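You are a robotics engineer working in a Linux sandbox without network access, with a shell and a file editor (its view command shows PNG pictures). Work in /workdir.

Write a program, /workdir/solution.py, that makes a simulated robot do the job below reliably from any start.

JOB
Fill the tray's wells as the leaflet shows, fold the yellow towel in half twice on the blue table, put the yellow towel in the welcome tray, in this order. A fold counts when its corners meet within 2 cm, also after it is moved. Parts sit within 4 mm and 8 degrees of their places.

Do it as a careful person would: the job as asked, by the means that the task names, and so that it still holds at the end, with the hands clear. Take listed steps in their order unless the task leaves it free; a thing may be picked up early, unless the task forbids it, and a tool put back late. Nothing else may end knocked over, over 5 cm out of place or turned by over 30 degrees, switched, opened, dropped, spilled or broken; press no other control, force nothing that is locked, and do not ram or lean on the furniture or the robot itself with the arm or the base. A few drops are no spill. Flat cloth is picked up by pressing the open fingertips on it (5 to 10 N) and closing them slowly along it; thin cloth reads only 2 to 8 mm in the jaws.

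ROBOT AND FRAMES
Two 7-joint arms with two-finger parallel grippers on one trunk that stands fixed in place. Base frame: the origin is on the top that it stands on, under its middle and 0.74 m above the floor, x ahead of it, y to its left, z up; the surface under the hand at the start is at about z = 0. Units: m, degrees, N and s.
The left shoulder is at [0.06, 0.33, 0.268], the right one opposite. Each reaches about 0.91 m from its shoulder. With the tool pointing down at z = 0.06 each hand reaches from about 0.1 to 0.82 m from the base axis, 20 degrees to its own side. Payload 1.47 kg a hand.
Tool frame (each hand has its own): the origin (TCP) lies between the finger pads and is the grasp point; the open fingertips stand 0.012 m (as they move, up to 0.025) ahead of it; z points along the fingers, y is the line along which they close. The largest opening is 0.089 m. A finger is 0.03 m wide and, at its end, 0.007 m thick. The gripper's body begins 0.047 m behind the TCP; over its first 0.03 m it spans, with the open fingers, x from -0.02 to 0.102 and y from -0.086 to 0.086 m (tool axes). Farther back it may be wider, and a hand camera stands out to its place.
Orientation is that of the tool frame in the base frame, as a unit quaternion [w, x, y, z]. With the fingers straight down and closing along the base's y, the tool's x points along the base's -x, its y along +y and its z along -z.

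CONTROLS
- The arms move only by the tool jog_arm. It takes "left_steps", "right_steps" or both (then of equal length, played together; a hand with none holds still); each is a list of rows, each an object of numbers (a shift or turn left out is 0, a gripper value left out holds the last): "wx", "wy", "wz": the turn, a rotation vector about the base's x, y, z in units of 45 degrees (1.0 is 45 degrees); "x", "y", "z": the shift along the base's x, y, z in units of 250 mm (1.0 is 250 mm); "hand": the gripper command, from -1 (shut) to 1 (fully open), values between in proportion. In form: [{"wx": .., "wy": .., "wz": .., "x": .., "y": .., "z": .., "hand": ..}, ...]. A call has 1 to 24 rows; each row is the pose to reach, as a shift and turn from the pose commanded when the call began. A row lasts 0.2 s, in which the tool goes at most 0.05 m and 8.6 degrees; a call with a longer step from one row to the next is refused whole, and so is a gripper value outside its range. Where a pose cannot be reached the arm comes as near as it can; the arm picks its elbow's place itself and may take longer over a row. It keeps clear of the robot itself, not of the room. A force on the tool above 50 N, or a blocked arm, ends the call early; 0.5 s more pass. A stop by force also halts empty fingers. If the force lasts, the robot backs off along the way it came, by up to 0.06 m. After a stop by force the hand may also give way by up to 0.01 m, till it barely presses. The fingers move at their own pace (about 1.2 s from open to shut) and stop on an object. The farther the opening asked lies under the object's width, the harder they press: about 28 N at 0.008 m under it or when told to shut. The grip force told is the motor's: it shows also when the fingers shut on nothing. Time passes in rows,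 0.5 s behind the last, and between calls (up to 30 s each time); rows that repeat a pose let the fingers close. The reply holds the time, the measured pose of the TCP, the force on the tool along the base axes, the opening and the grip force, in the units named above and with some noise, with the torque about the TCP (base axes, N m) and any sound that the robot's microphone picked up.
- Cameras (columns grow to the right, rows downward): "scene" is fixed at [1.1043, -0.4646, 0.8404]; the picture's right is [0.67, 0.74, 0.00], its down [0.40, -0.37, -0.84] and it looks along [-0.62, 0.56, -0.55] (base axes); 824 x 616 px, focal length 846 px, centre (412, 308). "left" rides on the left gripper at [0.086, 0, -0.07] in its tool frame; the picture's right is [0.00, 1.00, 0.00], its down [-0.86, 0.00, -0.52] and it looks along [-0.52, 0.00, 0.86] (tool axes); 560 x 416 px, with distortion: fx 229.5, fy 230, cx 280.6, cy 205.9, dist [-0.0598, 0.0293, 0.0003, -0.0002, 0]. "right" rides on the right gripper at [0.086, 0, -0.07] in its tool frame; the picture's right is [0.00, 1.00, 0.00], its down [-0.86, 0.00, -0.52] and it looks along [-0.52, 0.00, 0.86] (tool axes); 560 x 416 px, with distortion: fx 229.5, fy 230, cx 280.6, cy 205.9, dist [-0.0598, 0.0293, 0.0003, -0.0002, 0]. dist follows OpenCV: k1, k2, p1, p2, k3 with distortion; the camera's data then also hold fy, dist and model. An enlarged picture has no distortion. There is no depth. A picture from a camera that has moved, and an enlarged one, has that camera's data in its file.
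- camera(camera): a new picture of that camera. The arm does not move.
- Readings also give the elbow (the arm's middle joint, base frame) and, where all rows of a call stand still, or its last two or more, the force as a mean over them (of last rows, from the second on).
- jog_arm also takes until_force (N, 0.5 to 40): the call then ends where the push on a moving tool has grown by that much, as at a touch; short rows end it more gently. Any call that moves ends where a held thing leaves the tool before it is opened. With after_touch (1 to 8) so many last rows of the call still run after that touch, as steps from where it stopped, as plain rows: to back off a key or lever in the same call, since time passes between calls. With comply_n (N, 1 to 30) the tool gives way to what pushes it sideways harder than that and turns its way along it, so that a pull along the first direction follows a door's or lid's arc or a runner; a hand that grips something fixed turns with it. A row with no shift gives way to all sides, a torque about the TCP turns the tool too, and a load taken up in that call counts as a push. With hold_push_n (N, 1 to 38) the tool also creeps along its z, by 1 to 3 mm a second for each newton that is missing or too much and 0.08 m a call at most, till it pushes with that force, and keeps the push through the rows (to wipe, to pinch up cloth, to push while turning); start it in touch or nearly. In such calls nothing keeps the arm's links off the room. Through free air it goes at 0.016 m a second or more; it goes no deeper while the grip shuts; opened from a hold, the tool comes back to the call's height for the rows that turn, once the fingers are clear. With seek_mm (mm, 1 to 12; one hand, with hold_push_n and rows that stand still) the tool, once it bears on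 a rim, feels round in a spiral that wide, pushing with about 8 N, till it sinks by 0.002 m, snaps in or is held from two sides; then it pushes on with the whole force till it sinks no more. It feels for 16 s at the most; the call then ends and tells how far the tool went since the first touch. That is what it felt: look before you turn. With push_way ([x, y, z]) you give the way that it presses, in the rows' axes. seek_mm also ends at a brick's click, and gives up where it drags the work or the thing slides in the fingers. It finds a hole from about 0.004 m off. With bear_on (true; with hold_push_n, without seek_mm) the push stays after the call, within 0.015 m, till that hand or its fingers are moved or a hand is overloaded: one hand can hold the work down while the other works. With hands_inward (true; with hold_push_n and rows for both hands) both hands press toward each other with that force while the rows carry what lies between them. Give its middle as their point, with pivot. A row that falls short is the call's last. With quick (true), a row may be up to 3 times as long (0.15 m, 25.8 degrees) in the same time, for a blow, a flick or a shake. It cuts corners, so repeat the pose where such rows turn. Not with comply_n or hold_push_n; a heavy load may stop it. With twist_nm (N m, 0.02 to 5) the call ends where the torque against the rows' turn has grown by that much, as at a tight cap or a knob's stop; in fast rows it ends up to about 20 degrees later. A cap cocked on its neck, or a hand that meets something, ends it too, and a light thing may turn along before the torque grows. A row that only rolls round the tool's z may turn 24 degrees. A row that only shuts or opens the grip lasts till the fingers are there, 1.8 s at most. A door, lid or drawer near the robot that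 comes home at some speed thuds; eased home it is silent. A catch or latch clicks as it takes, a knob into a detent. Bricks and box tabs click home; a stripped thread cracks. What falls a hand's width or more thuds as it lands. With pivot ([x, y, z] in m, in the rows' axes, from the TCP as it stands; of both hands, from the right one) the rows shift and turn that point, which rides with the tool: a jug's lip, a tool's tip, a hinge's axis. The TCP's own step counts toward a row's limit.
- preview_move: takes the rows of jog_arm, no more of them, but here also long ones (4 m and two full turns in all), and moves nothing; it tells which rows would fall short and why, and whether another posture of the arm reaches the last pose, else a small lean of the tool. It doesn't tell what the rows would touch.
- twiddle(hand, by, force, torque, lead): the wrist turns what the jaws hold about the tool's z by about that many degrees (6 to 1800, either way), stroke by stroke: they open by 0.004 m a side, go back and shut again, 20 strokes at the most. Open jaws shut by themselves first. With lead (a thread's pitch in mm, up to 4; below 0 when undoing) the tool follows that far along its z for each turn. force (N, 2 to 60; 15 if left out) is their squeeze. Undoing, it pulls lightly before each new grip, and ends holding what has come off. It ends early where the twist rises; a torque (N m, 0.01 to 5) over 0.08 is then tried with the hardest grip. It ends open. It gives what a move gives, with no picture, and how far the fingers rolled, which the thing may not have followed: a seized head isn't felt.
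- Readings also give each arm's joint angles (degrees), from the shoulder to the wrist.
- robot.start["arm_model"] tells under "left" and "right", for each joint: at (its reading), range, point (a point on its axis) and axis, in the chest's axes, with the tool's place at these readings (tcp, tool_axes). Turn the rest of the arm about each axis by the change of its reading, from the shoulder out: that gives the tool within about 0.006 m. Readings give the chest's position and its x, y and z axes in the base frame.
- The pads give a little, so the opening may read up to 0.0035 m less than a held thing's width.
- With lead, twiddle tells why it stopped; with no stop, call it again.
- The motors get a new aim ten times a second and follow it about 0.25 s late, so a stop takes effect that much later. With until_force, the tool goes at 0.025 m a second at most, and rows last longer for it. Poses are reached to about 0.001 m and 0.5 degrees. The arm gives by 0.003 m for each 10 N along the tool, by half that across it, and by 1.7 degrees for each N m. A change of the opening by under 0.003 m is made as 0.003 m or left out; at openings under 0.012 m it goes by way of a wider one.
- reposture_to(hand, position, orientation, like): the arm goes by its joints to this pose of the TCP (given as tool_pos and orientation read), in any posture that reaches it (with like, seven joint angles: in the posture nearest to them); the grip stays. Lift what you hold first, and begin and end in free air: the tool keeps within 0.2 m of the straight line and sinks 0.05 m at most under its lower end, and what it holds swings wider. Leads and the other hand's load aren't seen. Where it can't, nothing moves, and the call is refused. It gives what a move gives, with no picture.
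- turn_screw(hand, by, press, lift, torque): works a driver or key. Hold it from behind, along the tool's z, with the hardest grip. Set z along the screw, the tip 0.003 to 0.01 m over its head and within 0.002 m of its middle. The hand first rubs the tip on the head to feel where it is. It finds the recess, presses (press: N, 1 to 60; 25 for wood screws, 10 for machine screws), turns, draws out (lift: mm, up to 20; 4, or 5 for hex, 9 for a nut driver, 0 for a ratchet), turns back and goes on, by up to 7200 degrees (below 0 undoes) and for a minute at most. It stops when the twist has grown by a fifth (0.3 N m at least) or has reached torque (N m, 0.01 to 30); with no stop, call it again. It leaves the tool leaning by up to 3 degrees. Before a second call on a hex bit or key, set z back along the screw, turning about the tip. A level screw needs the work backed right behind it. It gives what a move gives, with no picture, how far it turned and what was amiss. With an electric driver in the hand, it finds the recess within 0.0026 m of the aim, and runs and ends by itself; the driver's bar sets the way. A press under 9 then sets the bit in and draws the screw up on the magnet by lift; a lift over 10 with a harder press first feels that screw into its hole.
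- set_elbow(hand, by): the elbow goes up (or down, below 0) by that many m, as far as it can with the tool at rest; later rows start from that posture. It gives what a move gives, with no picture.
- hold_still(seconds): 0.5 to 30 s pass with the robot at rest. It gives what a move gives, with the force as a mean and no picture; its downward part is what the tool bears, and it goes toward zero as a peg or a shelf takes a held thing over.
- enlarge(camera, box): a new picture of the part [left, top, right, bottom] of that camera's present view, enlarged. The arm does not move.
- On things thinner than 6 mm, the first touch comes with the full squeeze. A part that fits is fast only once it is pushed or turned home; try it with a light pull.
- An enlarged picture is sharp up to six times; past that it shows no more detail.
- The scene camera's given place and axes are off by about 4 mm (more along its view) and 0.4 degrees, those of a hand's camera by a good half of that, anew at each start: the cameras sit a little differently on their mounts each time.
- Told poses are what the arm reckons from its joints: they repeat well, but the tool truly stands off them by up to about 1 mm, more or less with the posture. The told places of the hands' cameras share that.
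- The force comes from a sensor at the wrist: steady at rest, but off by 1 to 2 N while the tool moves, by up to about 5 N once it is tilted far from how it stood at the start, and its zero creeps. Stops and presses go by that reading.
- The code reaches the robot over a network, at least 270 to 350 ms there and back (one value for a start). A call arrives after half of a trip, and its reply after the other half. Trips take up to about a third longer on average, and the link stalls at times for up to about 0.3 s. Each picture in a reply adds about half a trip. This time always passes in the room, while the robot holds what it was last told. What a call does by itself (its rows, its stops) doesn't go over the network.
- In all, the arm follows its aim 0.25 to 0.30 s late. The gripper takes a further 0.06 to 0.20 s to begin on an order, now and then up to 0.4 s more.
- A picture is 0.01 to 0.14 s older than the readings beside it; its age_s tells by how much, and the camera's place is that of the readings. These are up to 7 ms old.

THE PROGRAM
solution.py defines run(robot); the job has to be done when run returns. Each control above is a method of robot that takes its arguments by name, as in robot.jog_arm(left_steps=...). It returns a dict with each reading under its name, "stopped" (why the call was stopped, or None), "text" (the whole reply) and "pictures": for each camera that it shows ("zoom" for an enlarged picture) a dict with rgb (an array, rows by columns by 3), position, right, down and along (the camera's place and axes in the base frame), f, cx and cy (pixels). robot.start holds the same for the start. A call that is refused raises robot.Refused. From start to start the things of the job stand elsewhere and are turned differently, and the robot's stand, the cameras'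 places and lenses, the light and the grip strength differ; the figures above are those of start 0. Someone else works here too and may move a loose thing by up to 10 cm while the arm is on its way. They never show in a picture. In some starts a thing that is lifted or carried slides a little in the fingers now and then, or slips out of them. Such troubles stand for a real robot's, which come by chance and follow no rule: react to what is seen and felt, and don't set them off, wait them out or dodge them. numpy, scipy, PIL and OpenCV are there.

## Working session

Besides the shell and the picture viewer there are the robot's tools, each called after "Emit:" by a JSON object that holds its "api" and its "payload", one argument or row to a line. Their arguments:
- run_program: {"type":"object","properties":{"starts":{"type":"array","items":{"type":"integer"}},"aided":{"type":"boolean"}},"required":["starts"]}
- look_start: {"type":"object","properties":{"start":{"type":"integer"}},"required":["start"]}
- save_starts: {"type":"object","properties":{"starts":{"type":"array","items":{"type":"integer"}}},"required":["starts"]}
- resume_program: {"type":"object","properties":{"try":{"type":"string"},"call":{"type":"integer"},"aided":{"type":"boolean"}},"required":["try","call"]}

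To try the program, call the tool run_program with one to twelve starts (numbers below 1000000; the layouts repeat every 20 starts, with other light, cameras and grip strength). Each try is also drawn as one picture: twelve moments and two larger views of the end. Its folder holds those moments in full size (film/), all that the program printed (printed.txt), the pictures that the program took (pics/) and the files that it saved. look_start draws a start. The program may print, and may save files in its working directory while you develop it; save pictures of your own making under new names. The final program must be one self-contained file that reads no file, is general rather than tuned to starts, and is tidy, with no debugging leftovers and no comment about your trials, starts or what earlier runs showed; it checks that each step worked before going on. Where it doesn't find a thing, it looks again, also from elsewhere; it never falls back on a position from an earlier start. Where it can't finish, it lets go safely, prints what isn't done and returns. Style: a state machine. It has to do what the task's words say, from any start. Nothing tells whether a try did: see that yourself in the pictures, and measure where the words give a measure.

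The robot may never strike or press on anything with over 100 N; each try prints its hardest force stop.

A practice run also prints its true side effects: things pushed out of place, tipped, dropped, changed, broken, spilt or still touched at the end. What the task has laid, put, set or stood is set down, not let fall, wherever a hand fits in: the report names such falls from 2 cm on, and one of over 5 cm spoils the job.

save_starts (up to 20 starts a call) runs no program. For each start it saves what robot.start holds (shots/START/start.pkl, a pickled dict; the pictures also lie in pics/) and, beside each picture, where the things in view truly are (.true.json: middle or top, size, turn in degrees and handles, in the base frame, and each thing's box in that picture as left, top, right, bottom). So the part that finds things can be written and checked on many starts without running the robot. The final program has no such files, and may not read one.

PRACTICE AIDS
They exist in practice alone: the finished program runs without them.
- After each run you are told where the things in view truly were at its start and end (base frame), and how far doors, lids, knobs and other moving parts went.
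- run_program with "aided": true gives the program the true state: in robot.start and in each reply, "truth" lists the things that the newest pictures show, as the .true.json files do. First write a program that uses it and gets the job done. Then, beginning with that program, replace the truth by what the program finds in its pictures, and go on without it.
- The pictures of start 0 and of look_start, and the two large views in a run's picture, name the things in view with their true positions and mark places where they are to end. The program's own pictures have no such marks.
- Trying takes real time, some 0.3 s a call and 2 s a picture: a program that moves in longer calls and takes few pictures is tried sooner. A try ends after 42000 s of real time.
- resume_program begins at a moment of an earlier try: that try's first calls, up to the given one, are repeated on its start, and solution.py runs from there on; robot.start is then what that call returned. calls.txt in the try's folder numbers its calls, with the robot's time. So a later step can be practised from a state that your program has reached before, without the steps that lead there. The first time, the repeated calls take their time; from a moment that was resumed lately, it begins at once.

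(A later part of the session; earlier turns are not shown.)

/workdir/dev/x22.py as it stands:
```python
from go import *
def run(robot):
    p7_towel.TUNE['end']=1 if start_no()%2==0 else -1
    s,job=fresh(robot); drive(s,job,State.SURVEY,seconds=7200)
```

```bash
cd /workdir; ls; ls dev | head -100; wc -l dev/p*.py; cat solution.py
```

```text
dev
pics
runs
shots
solution.py
start0
starts
view
__pycache__
bak
balls0.pkl
balls1.pkl
dat.py
dbg.py
go.py
kin.py
lg
lib0.py
lying.pkl
mm.py
mock.py
mont.py
mounts.pkl
mounts2.pkl
o0.txt
o1.txt
p1_motion.py
p2_view.py
p3_things.py
p3b_fit.py
p3c_find.py
p4_plan.py
p5_outline.py
p6_parts.py
p7_towel.py
prevq.pkl
probes.pkl
queue.txt
seated.pkl
t1.py
t10.py
t11.py
t12.py
t13.py
t14.py
t15.py
t16.py
t17.py
t18.py
t19.py
t2.py
t20.py
t21.py
t22.py
t23.py
t24.py
t25.py
t26.py
t27.py
t28.py
t29.py
t3.py
t30.py
t31.py
t32.py
t33.py
t34.py
t35.py
t36.py
t37.py
t38.py
t39.py
t4.py
t40.py
t41.py
t42.py
t43.py
t44.py
t45.py
t46.py
t47.py
t48.py
t49.py
t5.py
t50.py
t51.py
t52.py
t53.py
t54.py
t55.py
t6.py
t7.py
t8.py
t9.py
tl.py
variant.txt
x1.py
x10.py
x11.py
x12.py
x13.py
x14.py
x15.py
x16.py
x17.py
x18.py
x19.py
x2.py
   484 dev/p1_motion.py
   144 dev/p2_view.py
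    95 dev/p3_things.py
   154 dev/p3b_fit.py
   202 dev/p3c_find.py
   137 dev/p4_plan.py
   200 dev/p5_outline.py
   519 dev/p6_parts.py
   562 dev/p7_towel.py
  2497 total
import sys
sys.path.insert(0,'/workdir/dev')
from x22 import run
```

```bash
cd /workdir/dev; cat p1_motion.py
```

```text
import contextlib
import copy
import enum
import itertools
from collections import Counter, namedtuple

import cv2
import numpy as np
from scipy import ndimage
from scipy.optimize import least_squares
from scipy.spatial import ConvexHull
from scipy.spatial.transform import Rotation

# ----------------------------------------------------------------------------
# Geometry
# ----------------------------------------------------------------------------

HANDS = ("left", "right")
OTHER = {"left": "right", "right": "left"}
SIDE = {"left": 1.0, "right": -1.0}
SHOULDER = {"left": np.array([0.06, 0.33]), "right": np.array([0.06, -0.33])}
FULL_OPENING = 0.089
ELBOW_MIN_X = -0.03          # farther back, the elbow would meet the wall
AMPLE = 0.008                # the margin of a posture that is sure to work
UP = np.array([0.0, 0.0, 1.0])

Pose = namedtuple("Pose", "p R")


class Setback(Exception):
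    """A step did not work; the state machine looks again and retries."""


class OutOfReach(Setback):
    """An arm cannot make a move."""


def wrap(angle, period=360.0):
    return (angle + period / 2) % period - period / 2


def heading(v):
    return float(np.degrees(np.arctan2(v[1], v[0])))


def direction(angle):
    return np.array([np.cos(np.radians(angle)), np.sin(np.radians(angle))])


def unit(v):
    return np.asarray(v, float) / max(np.linalg.norm(v), 1e-12)


def at(xy, z):
    return np.array([xy[0], xy[1], z], float)


def turn(vector):
    """Rotation matrix of a rotation vector in degrees."""
    return Rotation.from_rotvec(vector, degrees=True).as_matrix()


def turn_between(R0, R1):
    """Rotation vector (degrees) that takes orientation R0 to R1."""
    return Rotation.from_matrix(R1 @ R0.T).as_rotvec(degrees=True)


def orientation_of(quaternion):
    w, x, y, z = quaternion
    return Rotation.from_quat([x, y, z, w]).as_matrix()


def downward(yaw, pitch=0.0, roll=0.0):
    """Fingers down, the camera side (tool x) toward yaw; pitch swings the tips to that side."""
    c, s = direction(yaw)
    level = np.array([[c, s, 0.0], [s, -c, 0.0], [0.0, 0.0, -1.0]])
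    return level @ turn([0.0, pitch, 0.0]) @ turn([roll, 0.0, 0.0])


PARKED = {"left": Pose(np.array([0.43, 0.58, 0.32]), downward(0.0)),
          "right": Pose(np.array([0.33, -0.62, 0.32]), downward(-45.0))}


def compose(a, b):
    return Pose(a.p + a.R @ b.p, a.R @ b.R)


def inverse(a):
    return Pose(-a.R.T @ a.p, a.R.T)


def placed(pose, points):
    return pose.p + np.asarray(points) @ pose.R.T


def standing(p, yaw):
    return Pose(np.asarray(p, float), turn([0.0, 0.0, yaw]))


def raised(pose, by):
    return Pose(pose.p + by * UP, pose.R)


def azimuth(hand, p):
    return heading(np.asarray(p)[:2] - SHOULDER[hand])


def tip_reach(opening):
    """How far the fingertips stand ahead of the TCP at this opening."""
    sine = -0.151 + opening / 0.11
    return 0.025 - 0.055 * (0.9885 - np.sqrt(1 - sine ** 2))


def rows_between(a, b, step, swing=7.5):
    angle = np.linalg.norm(turn_between(a.R, b.R))
    return max(1, int(np.ceil(max(np.linalg.norm(b.p - a.p) / step, angle / swing))))


def line(a, b, step=0.04, rows=None):
    """Poses along the straight way from a to b, without a."""
    rows = rows or rows_between(a, b, step)
    spin = turn_between(a.R, b.R)
    return [Pose(a.p + (b.p - a.p) * k / rows, turn(spin * k / rows) @ a.R) for k in range(1, rows + 1)]


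def polyline(poses, step=0.04):
    return [pose for a, b in zip(poses, poses[1:]) for pose in line(a, b, step)]


def arc(hand, a, b, wide=False):
    """A way from a to b round the shoulder that never winds the wrist past its stop.

    It keeps back from the table's front, unless it is to go wide round the arm's base.
    """
    def polar(pose):
        lean = Rotation.align_vectors([pose.R[:, 2]], [-UP])[0]
        angle = azimuth(hand, pose.p)
        wrist = wrap(heading(lean.inv().apply(pose.R[:, 0])) - angle)
        radius = np.linalg.norm(pose.p[:2] - SHOULDER[hand])
        return np.array([angle, radius, pose.p[2], wrist, *lean.as_rotvec(degrees=True)])

    first, last = polar(a), polar(b)
    swing = abs(last[0] - first[0])

    def pose_at(u):
        c = first + (last - first) * u
        radius = c[1] + max(0.0, (0.42 if wide else 0.33) - c[1]) * min(1.0, 4 * u, 4 * (1 - u)) * (swing > 25.0 or wide)
        if not wide:
            front = max(0.41, a.p[0] - swing * u / 200.0, b.p[0] - swing * (1 - u) / 200.0)
            radius = min(radius, (front - SHOULDER[hand][0]) / max(direction(c[0])[0], 0.1))
        return Pose(at(SHOULDER[hand] + radius * direction(c[0]), c[2]), turn(c[4:]) @ downward(c[0] + c[3]))

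    fine = [pose_at(u) for u in np.linspace(0, 1, 41)]
    effort = [max(np.linalg.norm(n.p - m.p) / 0.045, np.linalg.norm(turn_between(m.R, n.R)) / 7.5, 1e-6)
              for m, n in zip(fine, fine[1:])]
    total = np.concatenate([[0.0], np.cumsum(effort)])
    marks = np.linspace(0, total[-1], int(np.ceil(total[-1])) + 1)[1:]
    return [pose_at(u) for u in np.interp(marks, total, np.linspace(0, 1, 41))]


def staging(hand, pose):
    """A free pose on the way to or from this one, where the arm can change its posture."""
    angle = azimuth(hand, pose.p)
    free = SIDE[hand] * np.clip(SIDE[hand] * angle, -25.0, 45.0)
    return Pose(at(SHOULDER[hand] + 0.44 * direction(free), max(pose.p[2], 0.26)), turn([0.0, 0.0, free - angle]) @ pose.R)


def way_in(hand, path):
    free = staging(hand, path[0])
    return [free] + arc(hand, free, path[0]) + path[1:]


# ----------------------------------------------------------------------------
# Arms
# ----------------------------------------------------------------------------

# Balls (x, y, z, radius; tool frame) that cover the gripper's body, its camera and the wrist.
HAND_BALLS = np.array([[0.0, 0.0, -0.085, 0.04], [0.0, 0.0, -0.14, 0.047], [0.0, 0.0, -0.2, 0.048],
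                       [0.0, 0.0, -0.255, 0.052], [0.078, 0.0, -0.072, 0.026], [-0.038, 0.0, -0.11, 0.028],
                       [0.0, 0.052, -0.062, 0.024], [0.0, -0.052, -0.062, 0.024]])
FINGER_BALLS = np.array([[0.0, 0.038, -0.013, 0.03], [0.0, -0.038, -0.013, 0.03]])
# The cylinders round the arms' bases that the robot keeps its hands out of.
GUARDS = np.array([[*SHOULDER[hand], 0.078, 0.32] for hand in HANDS])


def pillar_gaps(points, pillars):
    """Distances of points from upright cylinders (x, y, radius, top) that stand on the table."""
    across = np.linalg.norm(points[..., None, :2] - pillars[:, :2], axis=-1) - pillars[:, 2]
    above = points[..., None, 2] - pillars[:, 3]
    return np.where(above > 0, np.hypot(np.maximum(across, 0.0), above), across).min(-1)


def furniture_gaps(points):
    """Distances of points from the table, the wall, the arms' bases, the camera post and the leaflet."""
    x, y, z = np.moveaxis(points, -1, 0)
    feet = np.array([[0.02, 0.0, 0.043, 0.1], [*SHOULDER["left"], 0.052, 0.32], [*SHOULDER["right"], 0.052, 0.32],
                     [*SHOULDER["left"], 0.066, 0.012], [*SHOULDER["right"], 0.066, 0.012]])
    post = np.hypot(x - 0.018 + 0.16 * z, y) - 0.017
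    leaflet = np.maximum(0.834 * (x - 0.047) + 0.551 * z, 0.39 - y)
    return np.min([z, x + 0.17, pillar_gaps(points, feet), post, leaflet], 0)


class ArmModel:
    """Foresees an arm's joints along a path, for many postures at once."""

    def __init__(self, hand, model, chest):
        self.hand = hand
        self.zero = np.array(model["at"])
        self.limits = np.array(model["range"])
        self.points = np.array(model["point"]) + chest
        self.axes = np.array([unit(axis) for axis in model["axis"]])
        self.tcp = np.array(model["tcp"]) + chest
        self.tool = Rotation.from_matrix(np.array(model["tool_axes"]).T).as_matrix()
        self.cross = np.array([np.cross(np.eye(3), axis) for axis in self.axes])
        self.neighbour = None    # the balls that cover the other arm

    def forward(self, q):
        """Joint points, joint axes, TCP and tool orientation for postures q (n by 7)."""
        angles = np.radians(q - self.zero)[:, :, None, None]
        spins = np.eye(3) + np.sin(angles) * self.cross + (1 - np.cos(angles)) * (self.cross @ self.cross)
        R, shift = np.tile(np.eye(3), (len(q), 1, 1)), np.zeros((len(q), 3))
        points, axes = [], []
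        for j in range(7):
            points.append(R @ self.points[j] + shift)
            axes.append(R @ self.axes[j])
            R = R @ spins[:, j]
            shift = points[-1] - R @ self.points[j]
        return np.stack(points, 1), np.stack(axes, 1), R @ self.tcp + shift, R @ self.tool

    def solve(self, q, pose, rounds=2, keep_first=False):
        """Least joint motion from q toward the pose, as the arm itself moves; also the miss."""
        q = q.copy()
        for done in range(rounds + 1):
            points, axes, tcp, R = self.forward(q)
            error = np.hstack([pose.p - tcp, Rotation.from_matrix(pose.R @ R.transpose(0, 2, 1)).as_rotvec()])
            if done == rounds:
                return q, np.linalg.norm(error * [1, 1, 1, 0.1, 0.1, 0.1], axis=1)
            Jt = np.concatenate([np.cross(axes, tcp[:, None] - points), axes], 2)
            if keep_first:
                Jt[:, 0] = 0.0
            gram = Jt.transpose(0, 2, 1) @ Jt + 1e-6 * np.eye(6)
            step = np.degrees(Jt @ np.linalg.solve(gram, error[..., None]))[..., 0]
            q += step / np.maximum(1.0, np.abs(step).max(1, keepdims=True) / 25.0)

    def balls(self, q):
        """Centres and radii of balls that cover the hand, the forearm and the upper arm, and the elbow."""
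        points, axes, tcp, R = self.forward(q)
        shoulder, elbow, wrist = points[:, None, 1], points[:, None, 3], points[:, None, 5]
        hand = np.vstack([FINGER_BALLS, HAND_BALLS])
        centres = [tcp[:, None] + hand[:, :3] @ R.transpose(0, 2, 1),
                   wrist + SIDE[self.hand] * np.arange(0.0, 0.31, 0.06)[:, None] * axes[:, None, 4],
                   elbow + np.linspace(0.0, 0.8, 5)[:, None] * (shoulder - elbow),
                   shoulder + np.array([[-0.07], [0.07]]) * axes[:, None, 1]]
        return np.hstack(centres), np.concatenate([hand[:, 3], [0.058] * 6, [0.08] * 5, [0.05] * 2]), points

    def margin(self, q):
        """Room (m) left to the furniture, the other arm and the joint stops; below 0 there is none."""
        centres, radii, points = self.balls(q)
        elbow, hand, lower = points[:, 3], slice(0, 10), slice(2, 16)
        room = 2 * (furniture_gaps(centres[:, lower]) - radii[lower]).min(1) - 0.012
        others, other_radii = self.neighbour
        apart = (np.linalg.norm(centres[:, :, None] - others, axis=3) - radii[:, None] - other_radii).min((1, 2))
        guard = np.minimum((pillar_gaps(centres[:, hand], GUARDS) - radii[hand]).min(1), apart - 0.025)
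        wall = np.minimum(elbow[:, 0] - ELBOW_MIN_X, points[:, 2, 0] - ELBOW_MIN_X + 0.04)
        post = np.hypot(elbow[:, 0] - 0.02 + 0.16 * elbow[:, 2], elbow[:, 1]) - 0.085
        stops = np.minimum(q - self.limits[:, 0], self.limits[:, 1] - q).min(1)
        stretch = q[:, 3] - 32.0
        height = elbow[:, 2] - np.where(elbow[:, 1] > 0.4, 0.38, 0.28)
        return np.min([room, AMPLE + 0.4 * guard, wall, post, height, (stops - 1.5) * 0.004, stretch * 0.002], 0)

    def postures(self, pose):
        """Elbow-up postures that reach the pose, with the elbow swung to various sides."""
        sign = -SIDE[self.hand]
        toward = azimuth(self.hand, pose.p - 0.25 * pose.R[:, 2])
        swings = np.arange(-105.0, 106.0, 15.0)
        q = np.zeros((len(swings), 7))
        q[:] = [0.0, -15.0, 0.0, 115.0, 0.0, 70.0, -sign * wrap(heading(pose.R[:, 1]) + 90.0 - toward)]
        q[:, 0], q[:, 2] = sign * (toward + swings), -sign * swings * 0.8
        q, miss = self.solve(q, pose, rounds=14, keep_first=True)
        q[:, 6] = wrap(q[:, 6])
        return q[(miss < 0.001) & (self.margin(q) > 0) & (np.abs(q[:, 4]) < 120) & (q[:, 5] > 5)]

    def trace(self, q, path):
        """The postures at the end of a jogged path and the least margin on the way."""
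        margin = np.full(len(q), 1.0)
        for pose in path:
            q, miss = self.solve(q, pose)
            margin = np.minimum(margin, np.where(miss < 0.004, self.margin(q), -1.0))
        return q, margin

    def good_postures(self, path, near, spare=0.0):
        """The postures at path[0] from which the rest can be jogged, the safest first."""
        q = self.postures(path[0])
        if not len(q):
            return q
        margin = np.minimum(self.margin(q), self.trace(q, path[1:])[1])
        merit = np.minimum(margin, 0.04) - 5e-5 * np.abs(q - near).sum(1) - 1e-4 * np.abs(q[:, 4])
        return q[[k for k in np.argsort(-merit) if margin[k] > spare]]

    def halfway(self, q0, q1):
        """The posture half way between two, with the tool brought up to their height."""
        _, _, (a, middle, b), turns = self.forward(np.linspace(q0, q1, 3))
        return self.solve((q0 + q1)[None] / 2, Pose(at(middle, max(middle[2], (a[2] + b[2]) / 2)), turns[1]), rounds=6)[0][0]

    def joint_route(self, q0, q1):
        """Postures to pass on a joint move from q0 to q1 that stays high and off the wall, or None."""
        allowed = min(0.0, self.margin(q0[None])[0]) - 0.004
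        ends = self.forward(np.array([q0, q1]))[2]
        floor = max(min(0.19, ends[0, 2] - 0.005), ends[:, 2].min() - 0.06)
        toward = np.mean([azimuth(self.hand, p) for p in ends])
        stretched = np.array([-SIDE[self.hand] * toward, 5.0, 0.0, 85.0, 0.0, 90.0, (q0[6] + q1[6]) / 2])

        def leg(a, b, splits):
            q = np.linspace(a, b, 17)
            tcp = self.forward(q)[2]
            if (self.margin(q).min() >= allowed and tcp[:, 2].min() >= max(floor, tcp[[0, -1], 2].min() - 0.035)
                    and np.linalg.norm(tcp - np.linspace(tcp[0], tcp[-1], 17), axis=1).max() <= 0.15):
                return [b]
            return via(a, self.halfway(a, b), b, splits - 1) if splits else None

        def via(a, middle, b, splits):
            first = leg(a, middle, splits)
            second = first and leg(middle, b, splits)
            return second and first + second

        return leg(q0, q1, 1) or via(q0, stretched, q1, 1) or via(q0, stretched, q1, 2)


class Body:
    """The robot's controls, in base-frame poses and openings."""

    def __init__(self, robot):
        self.robot = robot
        self.state = robot.start
        chest = np.array(robot.start["chest position"])
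        self.arms = {hand: ArmModel(hand, robot.start["arm_model"][hand], chest) for hand in HANDS}
        self.side_by_side = False    # while the hands move together, only the other arm's shoulder is in the way

    def is_parked(self, hand):
        return np.linalg.norm(self.pose(hand).p - PARKED[hand].p) < 0.02

    def arm(self, hand, alone=False):
        """The hand's arm model, with the other arm where it is now. Of an arm that will move, only the shoulder counts."""
        centres, radii, _ = self.arms[OTHER[hand]].balls(self.joints(OTHER[hand])[None])
        will_move = self.side_by_side or (alone and not self.is_parked(OTHER[hand]))
        some = slice(-2, None) if will_move else slice(None)
        self.arms[hand].neighbour = centres[0, some], radii[some]
        return self.arms[hand]

    def call(self, control, **arguments):
        try:
            reply = getattr(self.robot, control)(**arguments)
        except self.robot.Refused as refusal:
            raise OutOfReach(f"{control} was refused: {refusal}") from None
        if "left_tool_pos" in reply:
            self.state = reply
        return reply

    def pose(self, hand):
        return Pose(np.array(self.state[hand + "_tool_pos"]), orientation_of(self.state[hand + "_orientation"]))

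    def joints(self, hand):
        return np.array(self.state[hand + "_joint angles"])

    def opening(self, hand):
        return self.state[hand + "_opening"]

    def grip_force(self, hand):
        return self.state[hand + "_grasp_force"]

    def force(self, hand):
        return np.array(self.state[hand + "_ft_force"])

    def rows(self, hand, path, opening=None, here=None):
        here, rows = here or self.pose(hand), []
        for pose in path:
            values = np.concatenate([(pose.p - here.p) / 0.25, turn_between(here.R, pose.R) / 45.0])
            rows.append(dict(zip(("x", "y", "z", "wx", "wy", "wz"), values.tolist())))
            if opening is not None:
                rows[-1]["hand"] = self.grip_value(opening)
        return rows

    @staticmethod
    def grip_value(opening):
        return float(np.clip(2 * opening / FULL_OPENING - 1, -1, 1))

    def jog(self, paths, opening=None, step=0.048, **options):
        """Plays the hands' paths together, in rows no longer than `step`. True if an until_force touch ended them."""
        fine = {hand: [self.pose(hand)] for hand in paths}
        for k in range(max(map(len, paths.values()))):
            aims = {hand: path[min(k, len(path) - 1)] for hand, path in paths.items()}
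            rows = max(rows_between(fine[hand][-1], pose, step, 8.0) for hand, pose in aims.items())
            for hand, pose in aims.items():
                fine[hand] += line(fine[hand][-1], pose, rows=rows)
        for first in range(1, max(map(len, fine.values())), 24):
            parts = {hand: path[first:first + 24] for hand, path in fine.items()}
            steps = {hand + "_steps": self.rows(hand, part, opening, fine[hand][first - 1]) for hand, part in parts.items()}
            stopped = self.call("jog_arm", **steps, **options)["stopped"]
            if stopped and "until_force" in options and "as was asked" in stopped:
                return True
            if stopped:
                raise Setback(stopped.split(";")[0])
            for hand, part in parts.items():
                if np.linalg.norm(self.pose(hand).p - part[-1].p) > 0.012:
                    raise OutOfReach(f"the {hand} hand fell short of its aim")
        return False

    def move(self, targets, opening=None, step=0.04, **options):
        """Straight moves of one or both hands that end together."""
        return self.jog({hand: [pose] for hand, pose in targets.items()}, opening, step, **options)

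    def shifted(self, hand, shift):
        here = self.pose(hand)
        return Pose(here.p + shift, here.R)

    def grip(self, hands, opening):
        self.call("jog_arm", **{hand + "_steps": [{"hand": self.grip_value(opening)}] for hand in hands})

    def can_do(self, hand, path, spare=AMPLE):
        """Whether the arm can come in to path[0] and jog the rest in one posture, once the other is out of the way."""
        return len(self.arm(hand, alone=True).good_postures(way_in(hand, path), self.joints(hand), spare)) > 0

    def can_jog(self, hand, path, ask=True):
        """Whether the arm can jog this path from its present posture."""
        arm, q = self.arm(hand), self.joints(hand)[None]
        if arm.trace(q, path)[1][0] < min(0.0, arm.margin(q)[0] - 0.003):
            return False
        if not ask or self.side_by_side:
            return True
        some = [path[k] for k in np.unique(np.linspace(0, len(path) - 1, 24).round().astype(int))]
        reply = self.call("preview_move", **{hand + "_steps": self.rows(hand, some)})
        return "fall short" not in reply["text"]

    def route(self, hand, plan):
        """A path to plan[0] that leaves the arm fit for the rest of the plan; it may change its posture first."""
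        for wide in (False, True):
            path = arc(hand, self.pose(hand), plan[0], wide)
            if self.can_jog(hand, path + plan):
                return path
        way, tried = way_in(hand, plan), []
        for goal in self.arm(hand).good_postures(way, self.joints(hand)):
            if len(tried) < 4 and all(np.abs(goal - other).max() > 25.0 for other in tried):
                tried.append(goal)
                if self.reposture(hand, goal) and self.can_jog(hand, way):
                    return way[:len(way) - len(plan) + 1]
        raise OutOfReach(f"the {hand} arm has no safe way there")

    def travel(self, plans, opening=None):
        """Takes each hand through free air to plan[0], in a posture fit for the rest of its plan."""
        self.jog({hand: self.route(hand, plan) for hand, plan in plans.items()}, opening)

    def come_clear(self, hand):
        """Jogs toward a free place, as far as the present posture allows."""
        here = self.pose(hand)
        free = staging(hand, here)
        if np.linalg.norm(here.p - free.p) < 0.1 and here.p[2] > 0.2:
            return
        above = Pose(at(here.p, free.p[2]), here.R)
        ways = [arc(hand, here, free), line(here, above) + arc(hand, above, free)]
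        parts = [way[:n] for way in ways for n in range(1, len(way) + 1) if self.can_jog(hand, way[:n], ask=False)]
        if parts:
            self.jog({hand: max(parts, key=lambda part: 3 * part[-1].p[2] - np.linalg.norm(part[-1].p - free.p))})

    def reposture(self, hand, goal):
        """Goes by the joints to this posture, from a free place. True if it got there."""
        self.come_clear(hand)
        arm = self.arm(hand)
        route, splits = arm.joint_route(self.joints(hand), goal), 3
        if route is None:
            return False
        while route:
            _, _, (p,), (R,) = arm.forward(route[0][None])
            x, y, z, w = Rotation.from_matrix(R).as_quat().tolist()
            try:
                reply = self.call("reposture_to", hand=hand, position=p.tolist(), orientation=[w, x, y, z], like=route[0].tolist())
            except OutOfReach:
                if not splits:
                    return False
                route, splits = [(self.joints(hand) + route[0]) / 2] + route, splits - 1
                continue
            if reply["stopped"]:
                raise Setback(reply["stopped"].split(";")[0])
            route.pop(0)
        return True
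```

```bash
cd /workdir/dev; cat p2_view.py p5_outline.py
```

```text
from p1_motion import *
#<
# ----------------------------------------------------------------------------
# Pictures
# ----------------------------------------------------------------------------

TABLE_FRONT = 0.51
CAMERA_IN_TOOL = np.array([0.086, 0.0, -0.07])


class Grid:
    """A raster on a level plane: columns along u, rows along v (u turned left)."""

    def __init__(self, middle, size, cell, angle=0.0):
        self.cell = cell
        self.axes = np.array([direction(angle), direction(angle + 90.0)])
        self.shape = (int(size[1] / cell) + 1, int(size[0] / cell) + 1)
        self.origin = np.asarray(middle, float)[:2] - (np.array(self.shape[::-1]) - 1) * cell / 2 @ self.axes

    def to_xy(self, cells):
        return self.origin + np.asarray(cells, float) * self.cell @ self.axes

    def to_cell(self, xy):
        return (np.asarray(xy, float)[..., :2] - self.origin) @ self.axes.T / self.cell

    def points(self, z):
        xy = self.to_xy(np.stack(np.meshgrid(np.arange(self.shape[1]), np.arange(self.shape[0])), -1))
        return np.dstack([xy, np.full(self.shape, z)])

    def read(self, raster, xy):
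        cells = self.to_cell(xy)
        return ndimage.map_coordinates(raster.astype(np.float32), [cells[..., 1], cells[..., 0]], order=1)


class View:
    """A picture with its camera. Colours are told relative to the table's blue."""

    def __init__(self, picture, mount=None, usual_table_colour=(108.0, 131.0, 151.0)):
        self.told_position = np.array(picture["position"], float)
        told = np.array([picture["right"], picture["down"], picture["along"]], float)
        self.told_axes = Rotation.from_matrix(told).as_matrix()
        self.focal = np.array([picture["f"], picture.get("fy", picture["f"])])
        self.centre = np.array([picture["cx"], picture["cy"]])
        self.dist = picture.get("dist")
        self.remount(np.zeros(6) if mount is None else mount)
        self.rgb = cv2.GaussianBlur(picture["rgb"].astype(np.float32), (0, 0), 0.7) + 4.0
        self.size = np.array(self.rgb.shape[1::-1])
        self.table_colour = self.find_table_colour(usual_table_colour)
        self.shades = (self.rgb / self.table_colour.mean()).astype(np.float32)
        red, green, blue = np.moveaxis(np.log(self.rgb / self.table_colour), 2, 0)
        # warmth, greenness and lightness; all three are 0 on the table
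        self.tones = np.dstack([red - blue, green - (red + blue) / 2, (red + green + blue) / 3]).astype(np.float32)
        self.likeness = {}

    def colour(self, *names):
        """For each pixel, how well it fits any of these colours."""
        if names not in self.likeness:
            self.likeness[names] = np.max([COLOURS[name](*np.moveaxis(self.tones, 2, 0)) for name in names], 0)
        return self.likeness[names]

    def remount(self, mount):
        """Corrects the told camera place by a shift (m) and a turn (degrees) in its own axes."""
        self.position = self.told_position + mount[:3] @ self.told_axes
        self.axes = turn(mount[3:]) @ self.told_axes

    def find_table_colour(self, usual):
        spots = Grid((0.25, 0.25), (0.5, 1.2), 0.008).points(0.0).reshape(-1, 3)
        colours = self.sample(self.rgb, spots[self.sees(spots)])
        colours = colours[(colours[:, 2] > 1.1 * colours[:, 0]) & (colours[:, 2] > 50)]
        return np.median(colours, 0) if len(colours) > 20 else np.array(usual)

    def project(self, points):
        local = (np.asarray(points, float) - self.position) @ self.axes.T
        plane = local[..., :2] / np.maximum(local[..., 2:], 1e-3)
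        if self.dist is not None:
            k1, k2, p1, p2, k3 = self.dist
            x, y = plane[..., 0], plane[..., 1]
            r = np.minimum(x * x + y * y, 4.0)
            plane = np.stack([x * k + 2 * p1 * x * y + p2 * (r + 2 * x * x),
                              y * k + p1 * (r + 2 * y * y) + 2 * p2 * x * y], -1)
        return plane * self.focal + self.centre - 0.5

    def rays(self, pixels):
        plane = (np.asarray(pixels, float) + 0.5 - self.centre) / self.focal
        if self.dist is not None:
            plane = cv2.undistortPoints(plane.reshape(-1, 1, 2), np.eye(3), np.array(self.dist, float)).reshape(plane.shape)
        return np.concatenate([plane, np.ones(plane.shape[:-1] + (1,))], -1) @ self.axes

    def on_level(self, pixels, z):
        rays = self.rays(pixels)
        return self.position + rays * ((z - self.position[2]) / np.minimum(rays[..., 2:], -1e-3))

    def sees(self, points, border=2):
        pixels = self.project(points)
        ahead = (np.asarray(points) - self.position) @ self.axes[2] > 0.02
        return ahead & np.all((pixels >= border) & (pixels <= self.size - 1 - border), -1)

    @staticmethod
    def read(image, pixels):
        flat = np.clip(pixels, -1e4, 1e4).astype(np.float32).reshape(-1, 2)
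        padded = np.zeros((-(-max(len(flat), 1) // 1024) * 1024, 2), np.float32)
        padded[:len(flat)] = flat
        values = cv2.remap(image, padded.reshape(-1, 1024, 2), None, cv2.INTER_LINEAR, borderMode=cv2.BORDER_REPLICATE)
        return values.reshape(len(padded), -1)[:len(flat)].reshape(pixels.shape[:-1] + image.shape[2:])

    def sample(self, image, points):
        return self.read(image, self.project(points))


def ramp(values, zero, one):
    return np.clip((values - zero) / (one - zero), 0.0, 1.0)


def band(values, low, high, soft):
    return ramp(values, low - soft, low) * ramp(values, high + soft, high)


# How well a pixel's warmth w, greenness g and lightness l fit each colour, from 0 to 1.
COLOURS = {
    "blue": lambda w, g, l: ramp(w, 0.3, 0.2) * band(g - 0.3 * np.minimum(w, 0) + 0.05 * np.maximum(l, 0), 0.052, 0.2, 0.025),
    "hollow": lambda w, g, l: COLOURS["blue"](w, g, l) * ramp(l, 0.2, -0.1),
    "green": lambda w, g, l: ramp(g, 0.18, 0.27) * ramp(w, 0.75, 0.6),
    "orange": lambda w, g, l: ramp(w, 1.15, 1.35) * ramp(g, 0.18, 0.11),
    "pink": lambda w, g, l: ramp(g, -0.075, -0.115) * band(w, 0.38, 0.68, 0.12),
    "brown": lambda w, g, l: ramp(g, 0.0, -0.04) * band(w, 0.85, 1.3, 0.2) * ramp(l, 0.2, 0.0),
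    "label": lambda w, g, l: band(g, -0.07, 0.03, 0.04) * band(w, 0.33, 0.6, 0.12),
    "white": lambda w, g, l: COLOURS["label"](w, g, l) * ramp(l, -0.5, 0.0),
    "oak": lambda w, g, l: band(w, 0.75, 1.6, 0.15) * band(g, -0.01, 0.11, 0.04),
    "yellow": lambda w, g, l: ramp(w, 0.6, 0.8) * ramp(g - 0.07 * w, 0.04, 0.08),
    "stripe": lambda w, g, l: band(w, 0.27, 0.7, 0.08) * band(g, -0.06, 0.2, 0.03) * ramp(l, -0.45, -0.25),
    "black": lambda w, g, l: ramp(l, -0.8, -1.0) * band(w, 0.1, 0.7, 0.1),
}


def disc(radius):
    return cv2.getStructuringElement(cv2.MORPH_ELLIPSE, (2 * int(radius) + 1,) * 2)


def largest_blob(mask):
    count, labels, stats, _ = cv2.connectedComponentsWithStats(mask.astype(np.uint8))
    if count < 2:
        return np.zeros(mask.shape, bool)
    return labels == 1 + np.argmax(stats[1:, cv2.CC_STAT_AREA])
from p4_plan import *
#<
# ----------------------------------------------------------------------------
# The towel's outline
# ----------------------------------------------------------------------------

TOWEL_LENGTH, TOWEL_WIDTH = 0.495, 0.3     # roughly; the folds go by what is measured
WHOLE_TABLE = Grid((0.3, 0.22), (0.56, 1.42), 0.0015)
SPACING = 0.002                            # between the points of an outline

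# index: its place in the outline; sides: the two edges' directions away from it; quality: 1 for a crisp right angle
Corner = namedtuple("Corner", "p index sides quality")


def left_of(v):
    return np.stack([-v[..., 1], v[..., 0]], -1)


def fit_line(points):
    """A point of the best line through the points, its direction (first to last) and how far they stray."""
    middle = points.mean(0)
    _, spread, axes = np.linalg.svd(points - middle, full_matrices=False)
    return middle, axes[0] * np.sign(axes[0] @ (points[-1] - points[0]) + 1e-12), spread[1] / np.sqrt(len(points))


def cloth_in(view):
    """For each pixel of a hand's camera, whether it shows the towel, and whether the gripper is in the way."""
    yellow = view.colour("yellow")
    stripe = view.colour("stripe") * cv2.dilate(yellow, disc(22))
    gripper = cv2.morphologyEx((view.colour("black") > 0.5).astype(np.uint8), cv2.MORPH_OPEN, disc(2))
    gripper = cv2.dilate(gripper, disc(5))
    gripper[-45:] = 1
    return yellow, stripe, gripper.astype(np.float32)


class Outline:
    """The towel as it lies on a level plane: its mask, its outline (anticlockwise) and the corners in that."""

    def __init__(self, views, grid=WHOLE_TABLE, level=0.004):
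        self.grid = grid
        spots = grid.points(level)
        cloth, nearest = np.ones(grid.shape), np.full(grid.shape, np.inf)
        self.contrast = np.zeros(grid.shape)     # how sharply the lightness changes, per metre
        for view in views:
            yellow, stripe, gripper = (view.sample(image, spots) for image in cloth_in(view))
            seen = view.sees(spots) & (gripper < 0.5)
            cloth = np.where(seen, np.minimum(cloth, np.maximum(yellow, stripe * (spots[..., 0] < TABLE_FRONT - 0.005))), cloth)
            distance = np.where(seen, np.linalg.norm(spots - view.position, axis=2), np.inf)
            contrast = ndimage.gaussian_gradient_magnitude(view.sample(view.tones, spots)[..., 2], 1.2) / grid.cell
            self.contrast, nearest = np.where(distance < nearest, contrast, self.contrast), np.minimum(distance, nearest)
        known = np.isfinite(nearest)
        mask = ((cloth > 0.5) & known).astype(np.uint8)
        mask = cv2.morphologyEx(cv2.morphologyEx(mask, cv2.MORPH_CLOSE, disc(2)), cv2.MORPH_OPEN, np.ones((3, 3), np.uint8))
        self.mask = ndimage.binary_fill_holes(largest_blob(mask))
        self.area = self.mask.sum() * grid.cell ** 2
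        self.points, self.real, self.corners = np.zeros((0, 2)), np.zeros(0, bool), []
        if self.area > 0.002:
            self.trace(ndimage.binary_erosion(known, iterations=3))

    def trace(self, known):
        contour = max(cv2.findContours(self.mask.astype(np.uint8), cv2.RETR_EXTERNAL, cv2.CHAIN_APPROX_NONE)[0], key=len)
        ring = self.grid.to_xy(ndimage.gaussian_filter1d(contour[::-1, 0].astype(float), 1.0, axis=0, mode="wrap"))
        way = np.concatenate([[0.0], np.cumsum(np.linalg.norm(np.diff(ring, axis=0, append=ring[:1]), axis=1))])
        marks = np.arange(0.0, way[-1], SPACING)
        self.points = np.stack([np.interp(marks, way, np.append(column, column[0])) for column in ring.T], 1)
        self.real = self.grid.read(known, self.points) > 0.5
        ahead, behind = np.roll(self.points, -9, 0) - self.points, self.points - np.roll(self.points, 9, 0)
        self.bends = np.degrees(np.arctan2((left_of(behind) * ahead).sum(1), (behind * ahead).sum(1)))
        peaks = (self.bends > 40) & (self.bends == ndimage.maximum_filter1d(self.bends, 19, mode="wrap"))
        for index in np.flatnonzero(peaks):
            if self.real.take(range(index - 10, index + 11), mode="wrap").all():
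                self.corners.append(self.corner_at(index))

    def corner_at(self, index):
        lines = []
        for sign in (-1, 1):
            some = (index + sign * np.arange(3, 19)) % len(self.points)
            lines.append(fit_line(self.points[some[self.real[some]]]))
        (a, u, stray_a), (b, v, stray_b) = lines
        tip = self.points[index]
        if abs(left_of(u) @ v) < 0.3:
            return Corner(tip, index, (u, v), 0.0)
        crossing = a + u * (left_of(v) @ (b - a)) / (left_of(v) @ u)
        blunt = np.linalg.norm(crossing - tip)
        quality = (band(np.degrees(np.arccos(u @ v)), 76.0, 104.0, 22.0) * ramp(blunt, 0.012, 0.005)
                   * ramp(max(stray_a, stray_b), 0.0025, 0.001))
        return Corner(crossing if blunt < 0.008 else tip, index, (u, v), float(quality))

    @property
    def middle(self):
        return self.grid.to_xy(np.mean(np.nonzero(self.mask), 1)[::-1])

    def between(self, first, second):
        """The indices of the outline from one corner on to another."""
        return (first.index + np.arange((second.index - first.index) % len(self.points) + 1)) % len(self.points)

    def is_hem(self, first, second):
        """Whether the outline runs smoothly and nearly straight from one corner on to the other."""
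        run = self.between(first, second)
        chord = np.linalg.norm(second.p - first.p)
        return len(run) > 40 and len(run) * SPACING < 1.08 * chord and np.abs(self.bends[run[12:-12]]).max() < 25

    def waviness(self, first, second):
        """How far the outline from one corner on to the other strays from a smooth bow."""
        along = unit(second.p - first.p)
        points = self.points[self.between(first, second)][4:-4]
        way, aside = points @ along, points @ left_of(along)
        return float(np.abs(aside - np.polyval(np.polyfit(way, aside, 2), way)).max())

    def edge_share(self, first, second):
        """For how much of the way between two places an edge shows: the outline, or a hem that lies on top."""
        chord = second - first
        offsets = np.arange(-0.045, 0.0451, 0.0015)
        spots = np.linspace(first, second, 90)[:, None] + offsets[:, None] * left_of(unit(chord))
        on_outline = np.abs(np.gradient(self.grid.read(self.mask, spots), axis=1)) > 0.1
        evidence = np.maximum(on_outline, ramp(self.grid.read(self.contrast, spots), 6.0, 12.0))
        near_chord = np.where(np.abs(offsets) < 0.016, 0.0, -np.inf)
        best = near_chord
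        for row in evidence:
            best = ndimage.maximum_filter1d(best, 3) + row
        return float((best + near_chord).max() / len(evidence))

    def corner_near(self, xy, reach):
        near = [corner for corner in self.corners if np.linalg.norm(corner.p - xy) < reach]
        return min(near, key=lambda corner: np.linalg.norm(corner.p - xy) - 0.02 * corner.quality, default=None)

    def farthest(self, way):
        return self.points[(self.points @ way).argmax()]

    def tips(self):
        """The places where the towel juts out, those first that look most like one of its own corners."""
        def merit(corner):
            inside = corner.p + np.array(list(itertools.product(np.arange(0.008, 0.045, 0.004), repeat=2))) @ corner.sides
            return corner.quality - 0.01 * np.percentile(self.grid.read(self.contrast, inside), 90)

        return ([corner.p for corner in sorted(self.corners, key=merit, reverse=True)]
                + [self.farthest(way) for way in direction(np.arange(0.0, 360.0, 45.0)).T])

    def edge_toward(self, xy, way):
        """Where a fingertip that comes in against this direction toward the place first meets the outline."""
        offsets = self.points[self.real] - xy
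        offsets = offsets[(np.abs(offsets @ left_of(way)) < 0.016) & (np.abs(offsets @ way) < 0.03)]
        return xy + (offsets @ way).max() * way if len(offsets) else xy

    def covers(self, xy):
        return self.grid.read(self.mask, xy) > 0.5

    def pillars(self):
        """Upright cylinders that cover the towel as a heap."""
        depth = ndimage.distance_transform_edt(self.mask)[::12, ::12] * self.grid.cell
        xy = self.grid.points(0.0)[::12, ::12][depth > 0.015]
        tops = np.minimum(0.012 + depth[depth > 0.015], 0.065)
        return np.column_stack([xy[:, :2], np.full(len(xy), 0.012), tops])

    def pinch_spot(self, tip, along, opening):
        """The place nearest to a tip where both fingertips, closing along this direction, stand on cloth."""
        across = left_of(along)
        feet = np.array([side * (opening / 2 + out) * along + width * across
                         for side in (-1, 1) for out in (0.0, 0.0095) for width in (-0.018, 0.0, 0.018)])
        spots = Grid(tip, (0.16, 0.16), 0.002, heading(along)).points(0.0)[..., :2].reshape(-1, 2)
        costs = np.linalg.norm(spots - tip, axis=1) + 0.012 * (~self.covers(spots[:, None] + feet)).sum(1)
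        return spots[costs.argmin()]


def around(xy, size=0.24):
    return Grid(xy, (size, size), 0.001)


def long_hems(outline):
    """The long hems that show at the towel's front, the best first, as (left end, right end, whether it lies flat and free)."""
    options = []
    for left, right in itertools.permutations(outline.corners, 2):
        span, along = np.linalg.norm(left.p - right.p), unit(left.p - right.p)
        in_front = ((left.p - outline.points) @ left_of(along)).max()
        crisp = max(left.quality * (-left.sides[0] @ along > 0.9), right.quality * (right.sides[1] @ along > 0.9))
        if abs(span - TOWEL_LENGTH) > 0.045 or along[1] < 0.5 or in_front > 0.13 or crisp < 0.5:
            continue
        free = outline.is_hem(right, left)
        if free or outline.edge_share(left.p, right.p) > 0.9:
            merit = free + left.quality + right.quality - 20.0 * abs(span - TOWEL_LENGTH)
            options.append((merit, left.p, right.p, free and min(left.quality, right.quality) > 0.4))
    return [option[1:] for option in sorted(options, key=lambda option: -option[0])]


class Rectangle(namedtuple("Rectangle", "middle along length width fill")):
    """The box round an outline, and the share of it that is cloth."""

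    def corner(self, lengthwise, sideways):
        return self.middle + self.length / 2 * lengthwise + self.width / 2 * sideways

    def measures(self, length, width):
        return -0.02 < self.length - length < 0.035 and -0.015 < self.width - width < 0.032 and self.fill > 0.85


def rectangle_of(outline):
    if not len(outline.points):
        return Rectangle(np.zeros(2), direction(90.0), 0.0, 0.0, 0.0)
    (x, y), (a, b), angle = cv2.minAreaRect(outline.points.astype(np.float32) * 1000)
    along = direction(wrap(angle + 90.0 * (b > a) - 90.0, 180.0) + 90.0)
    return Rectangle(np.array([x, y]) / 1000, along, max(a, b) / 1000, min(a, b) / 1000, outline.area * 1e6 / (a * b))
```

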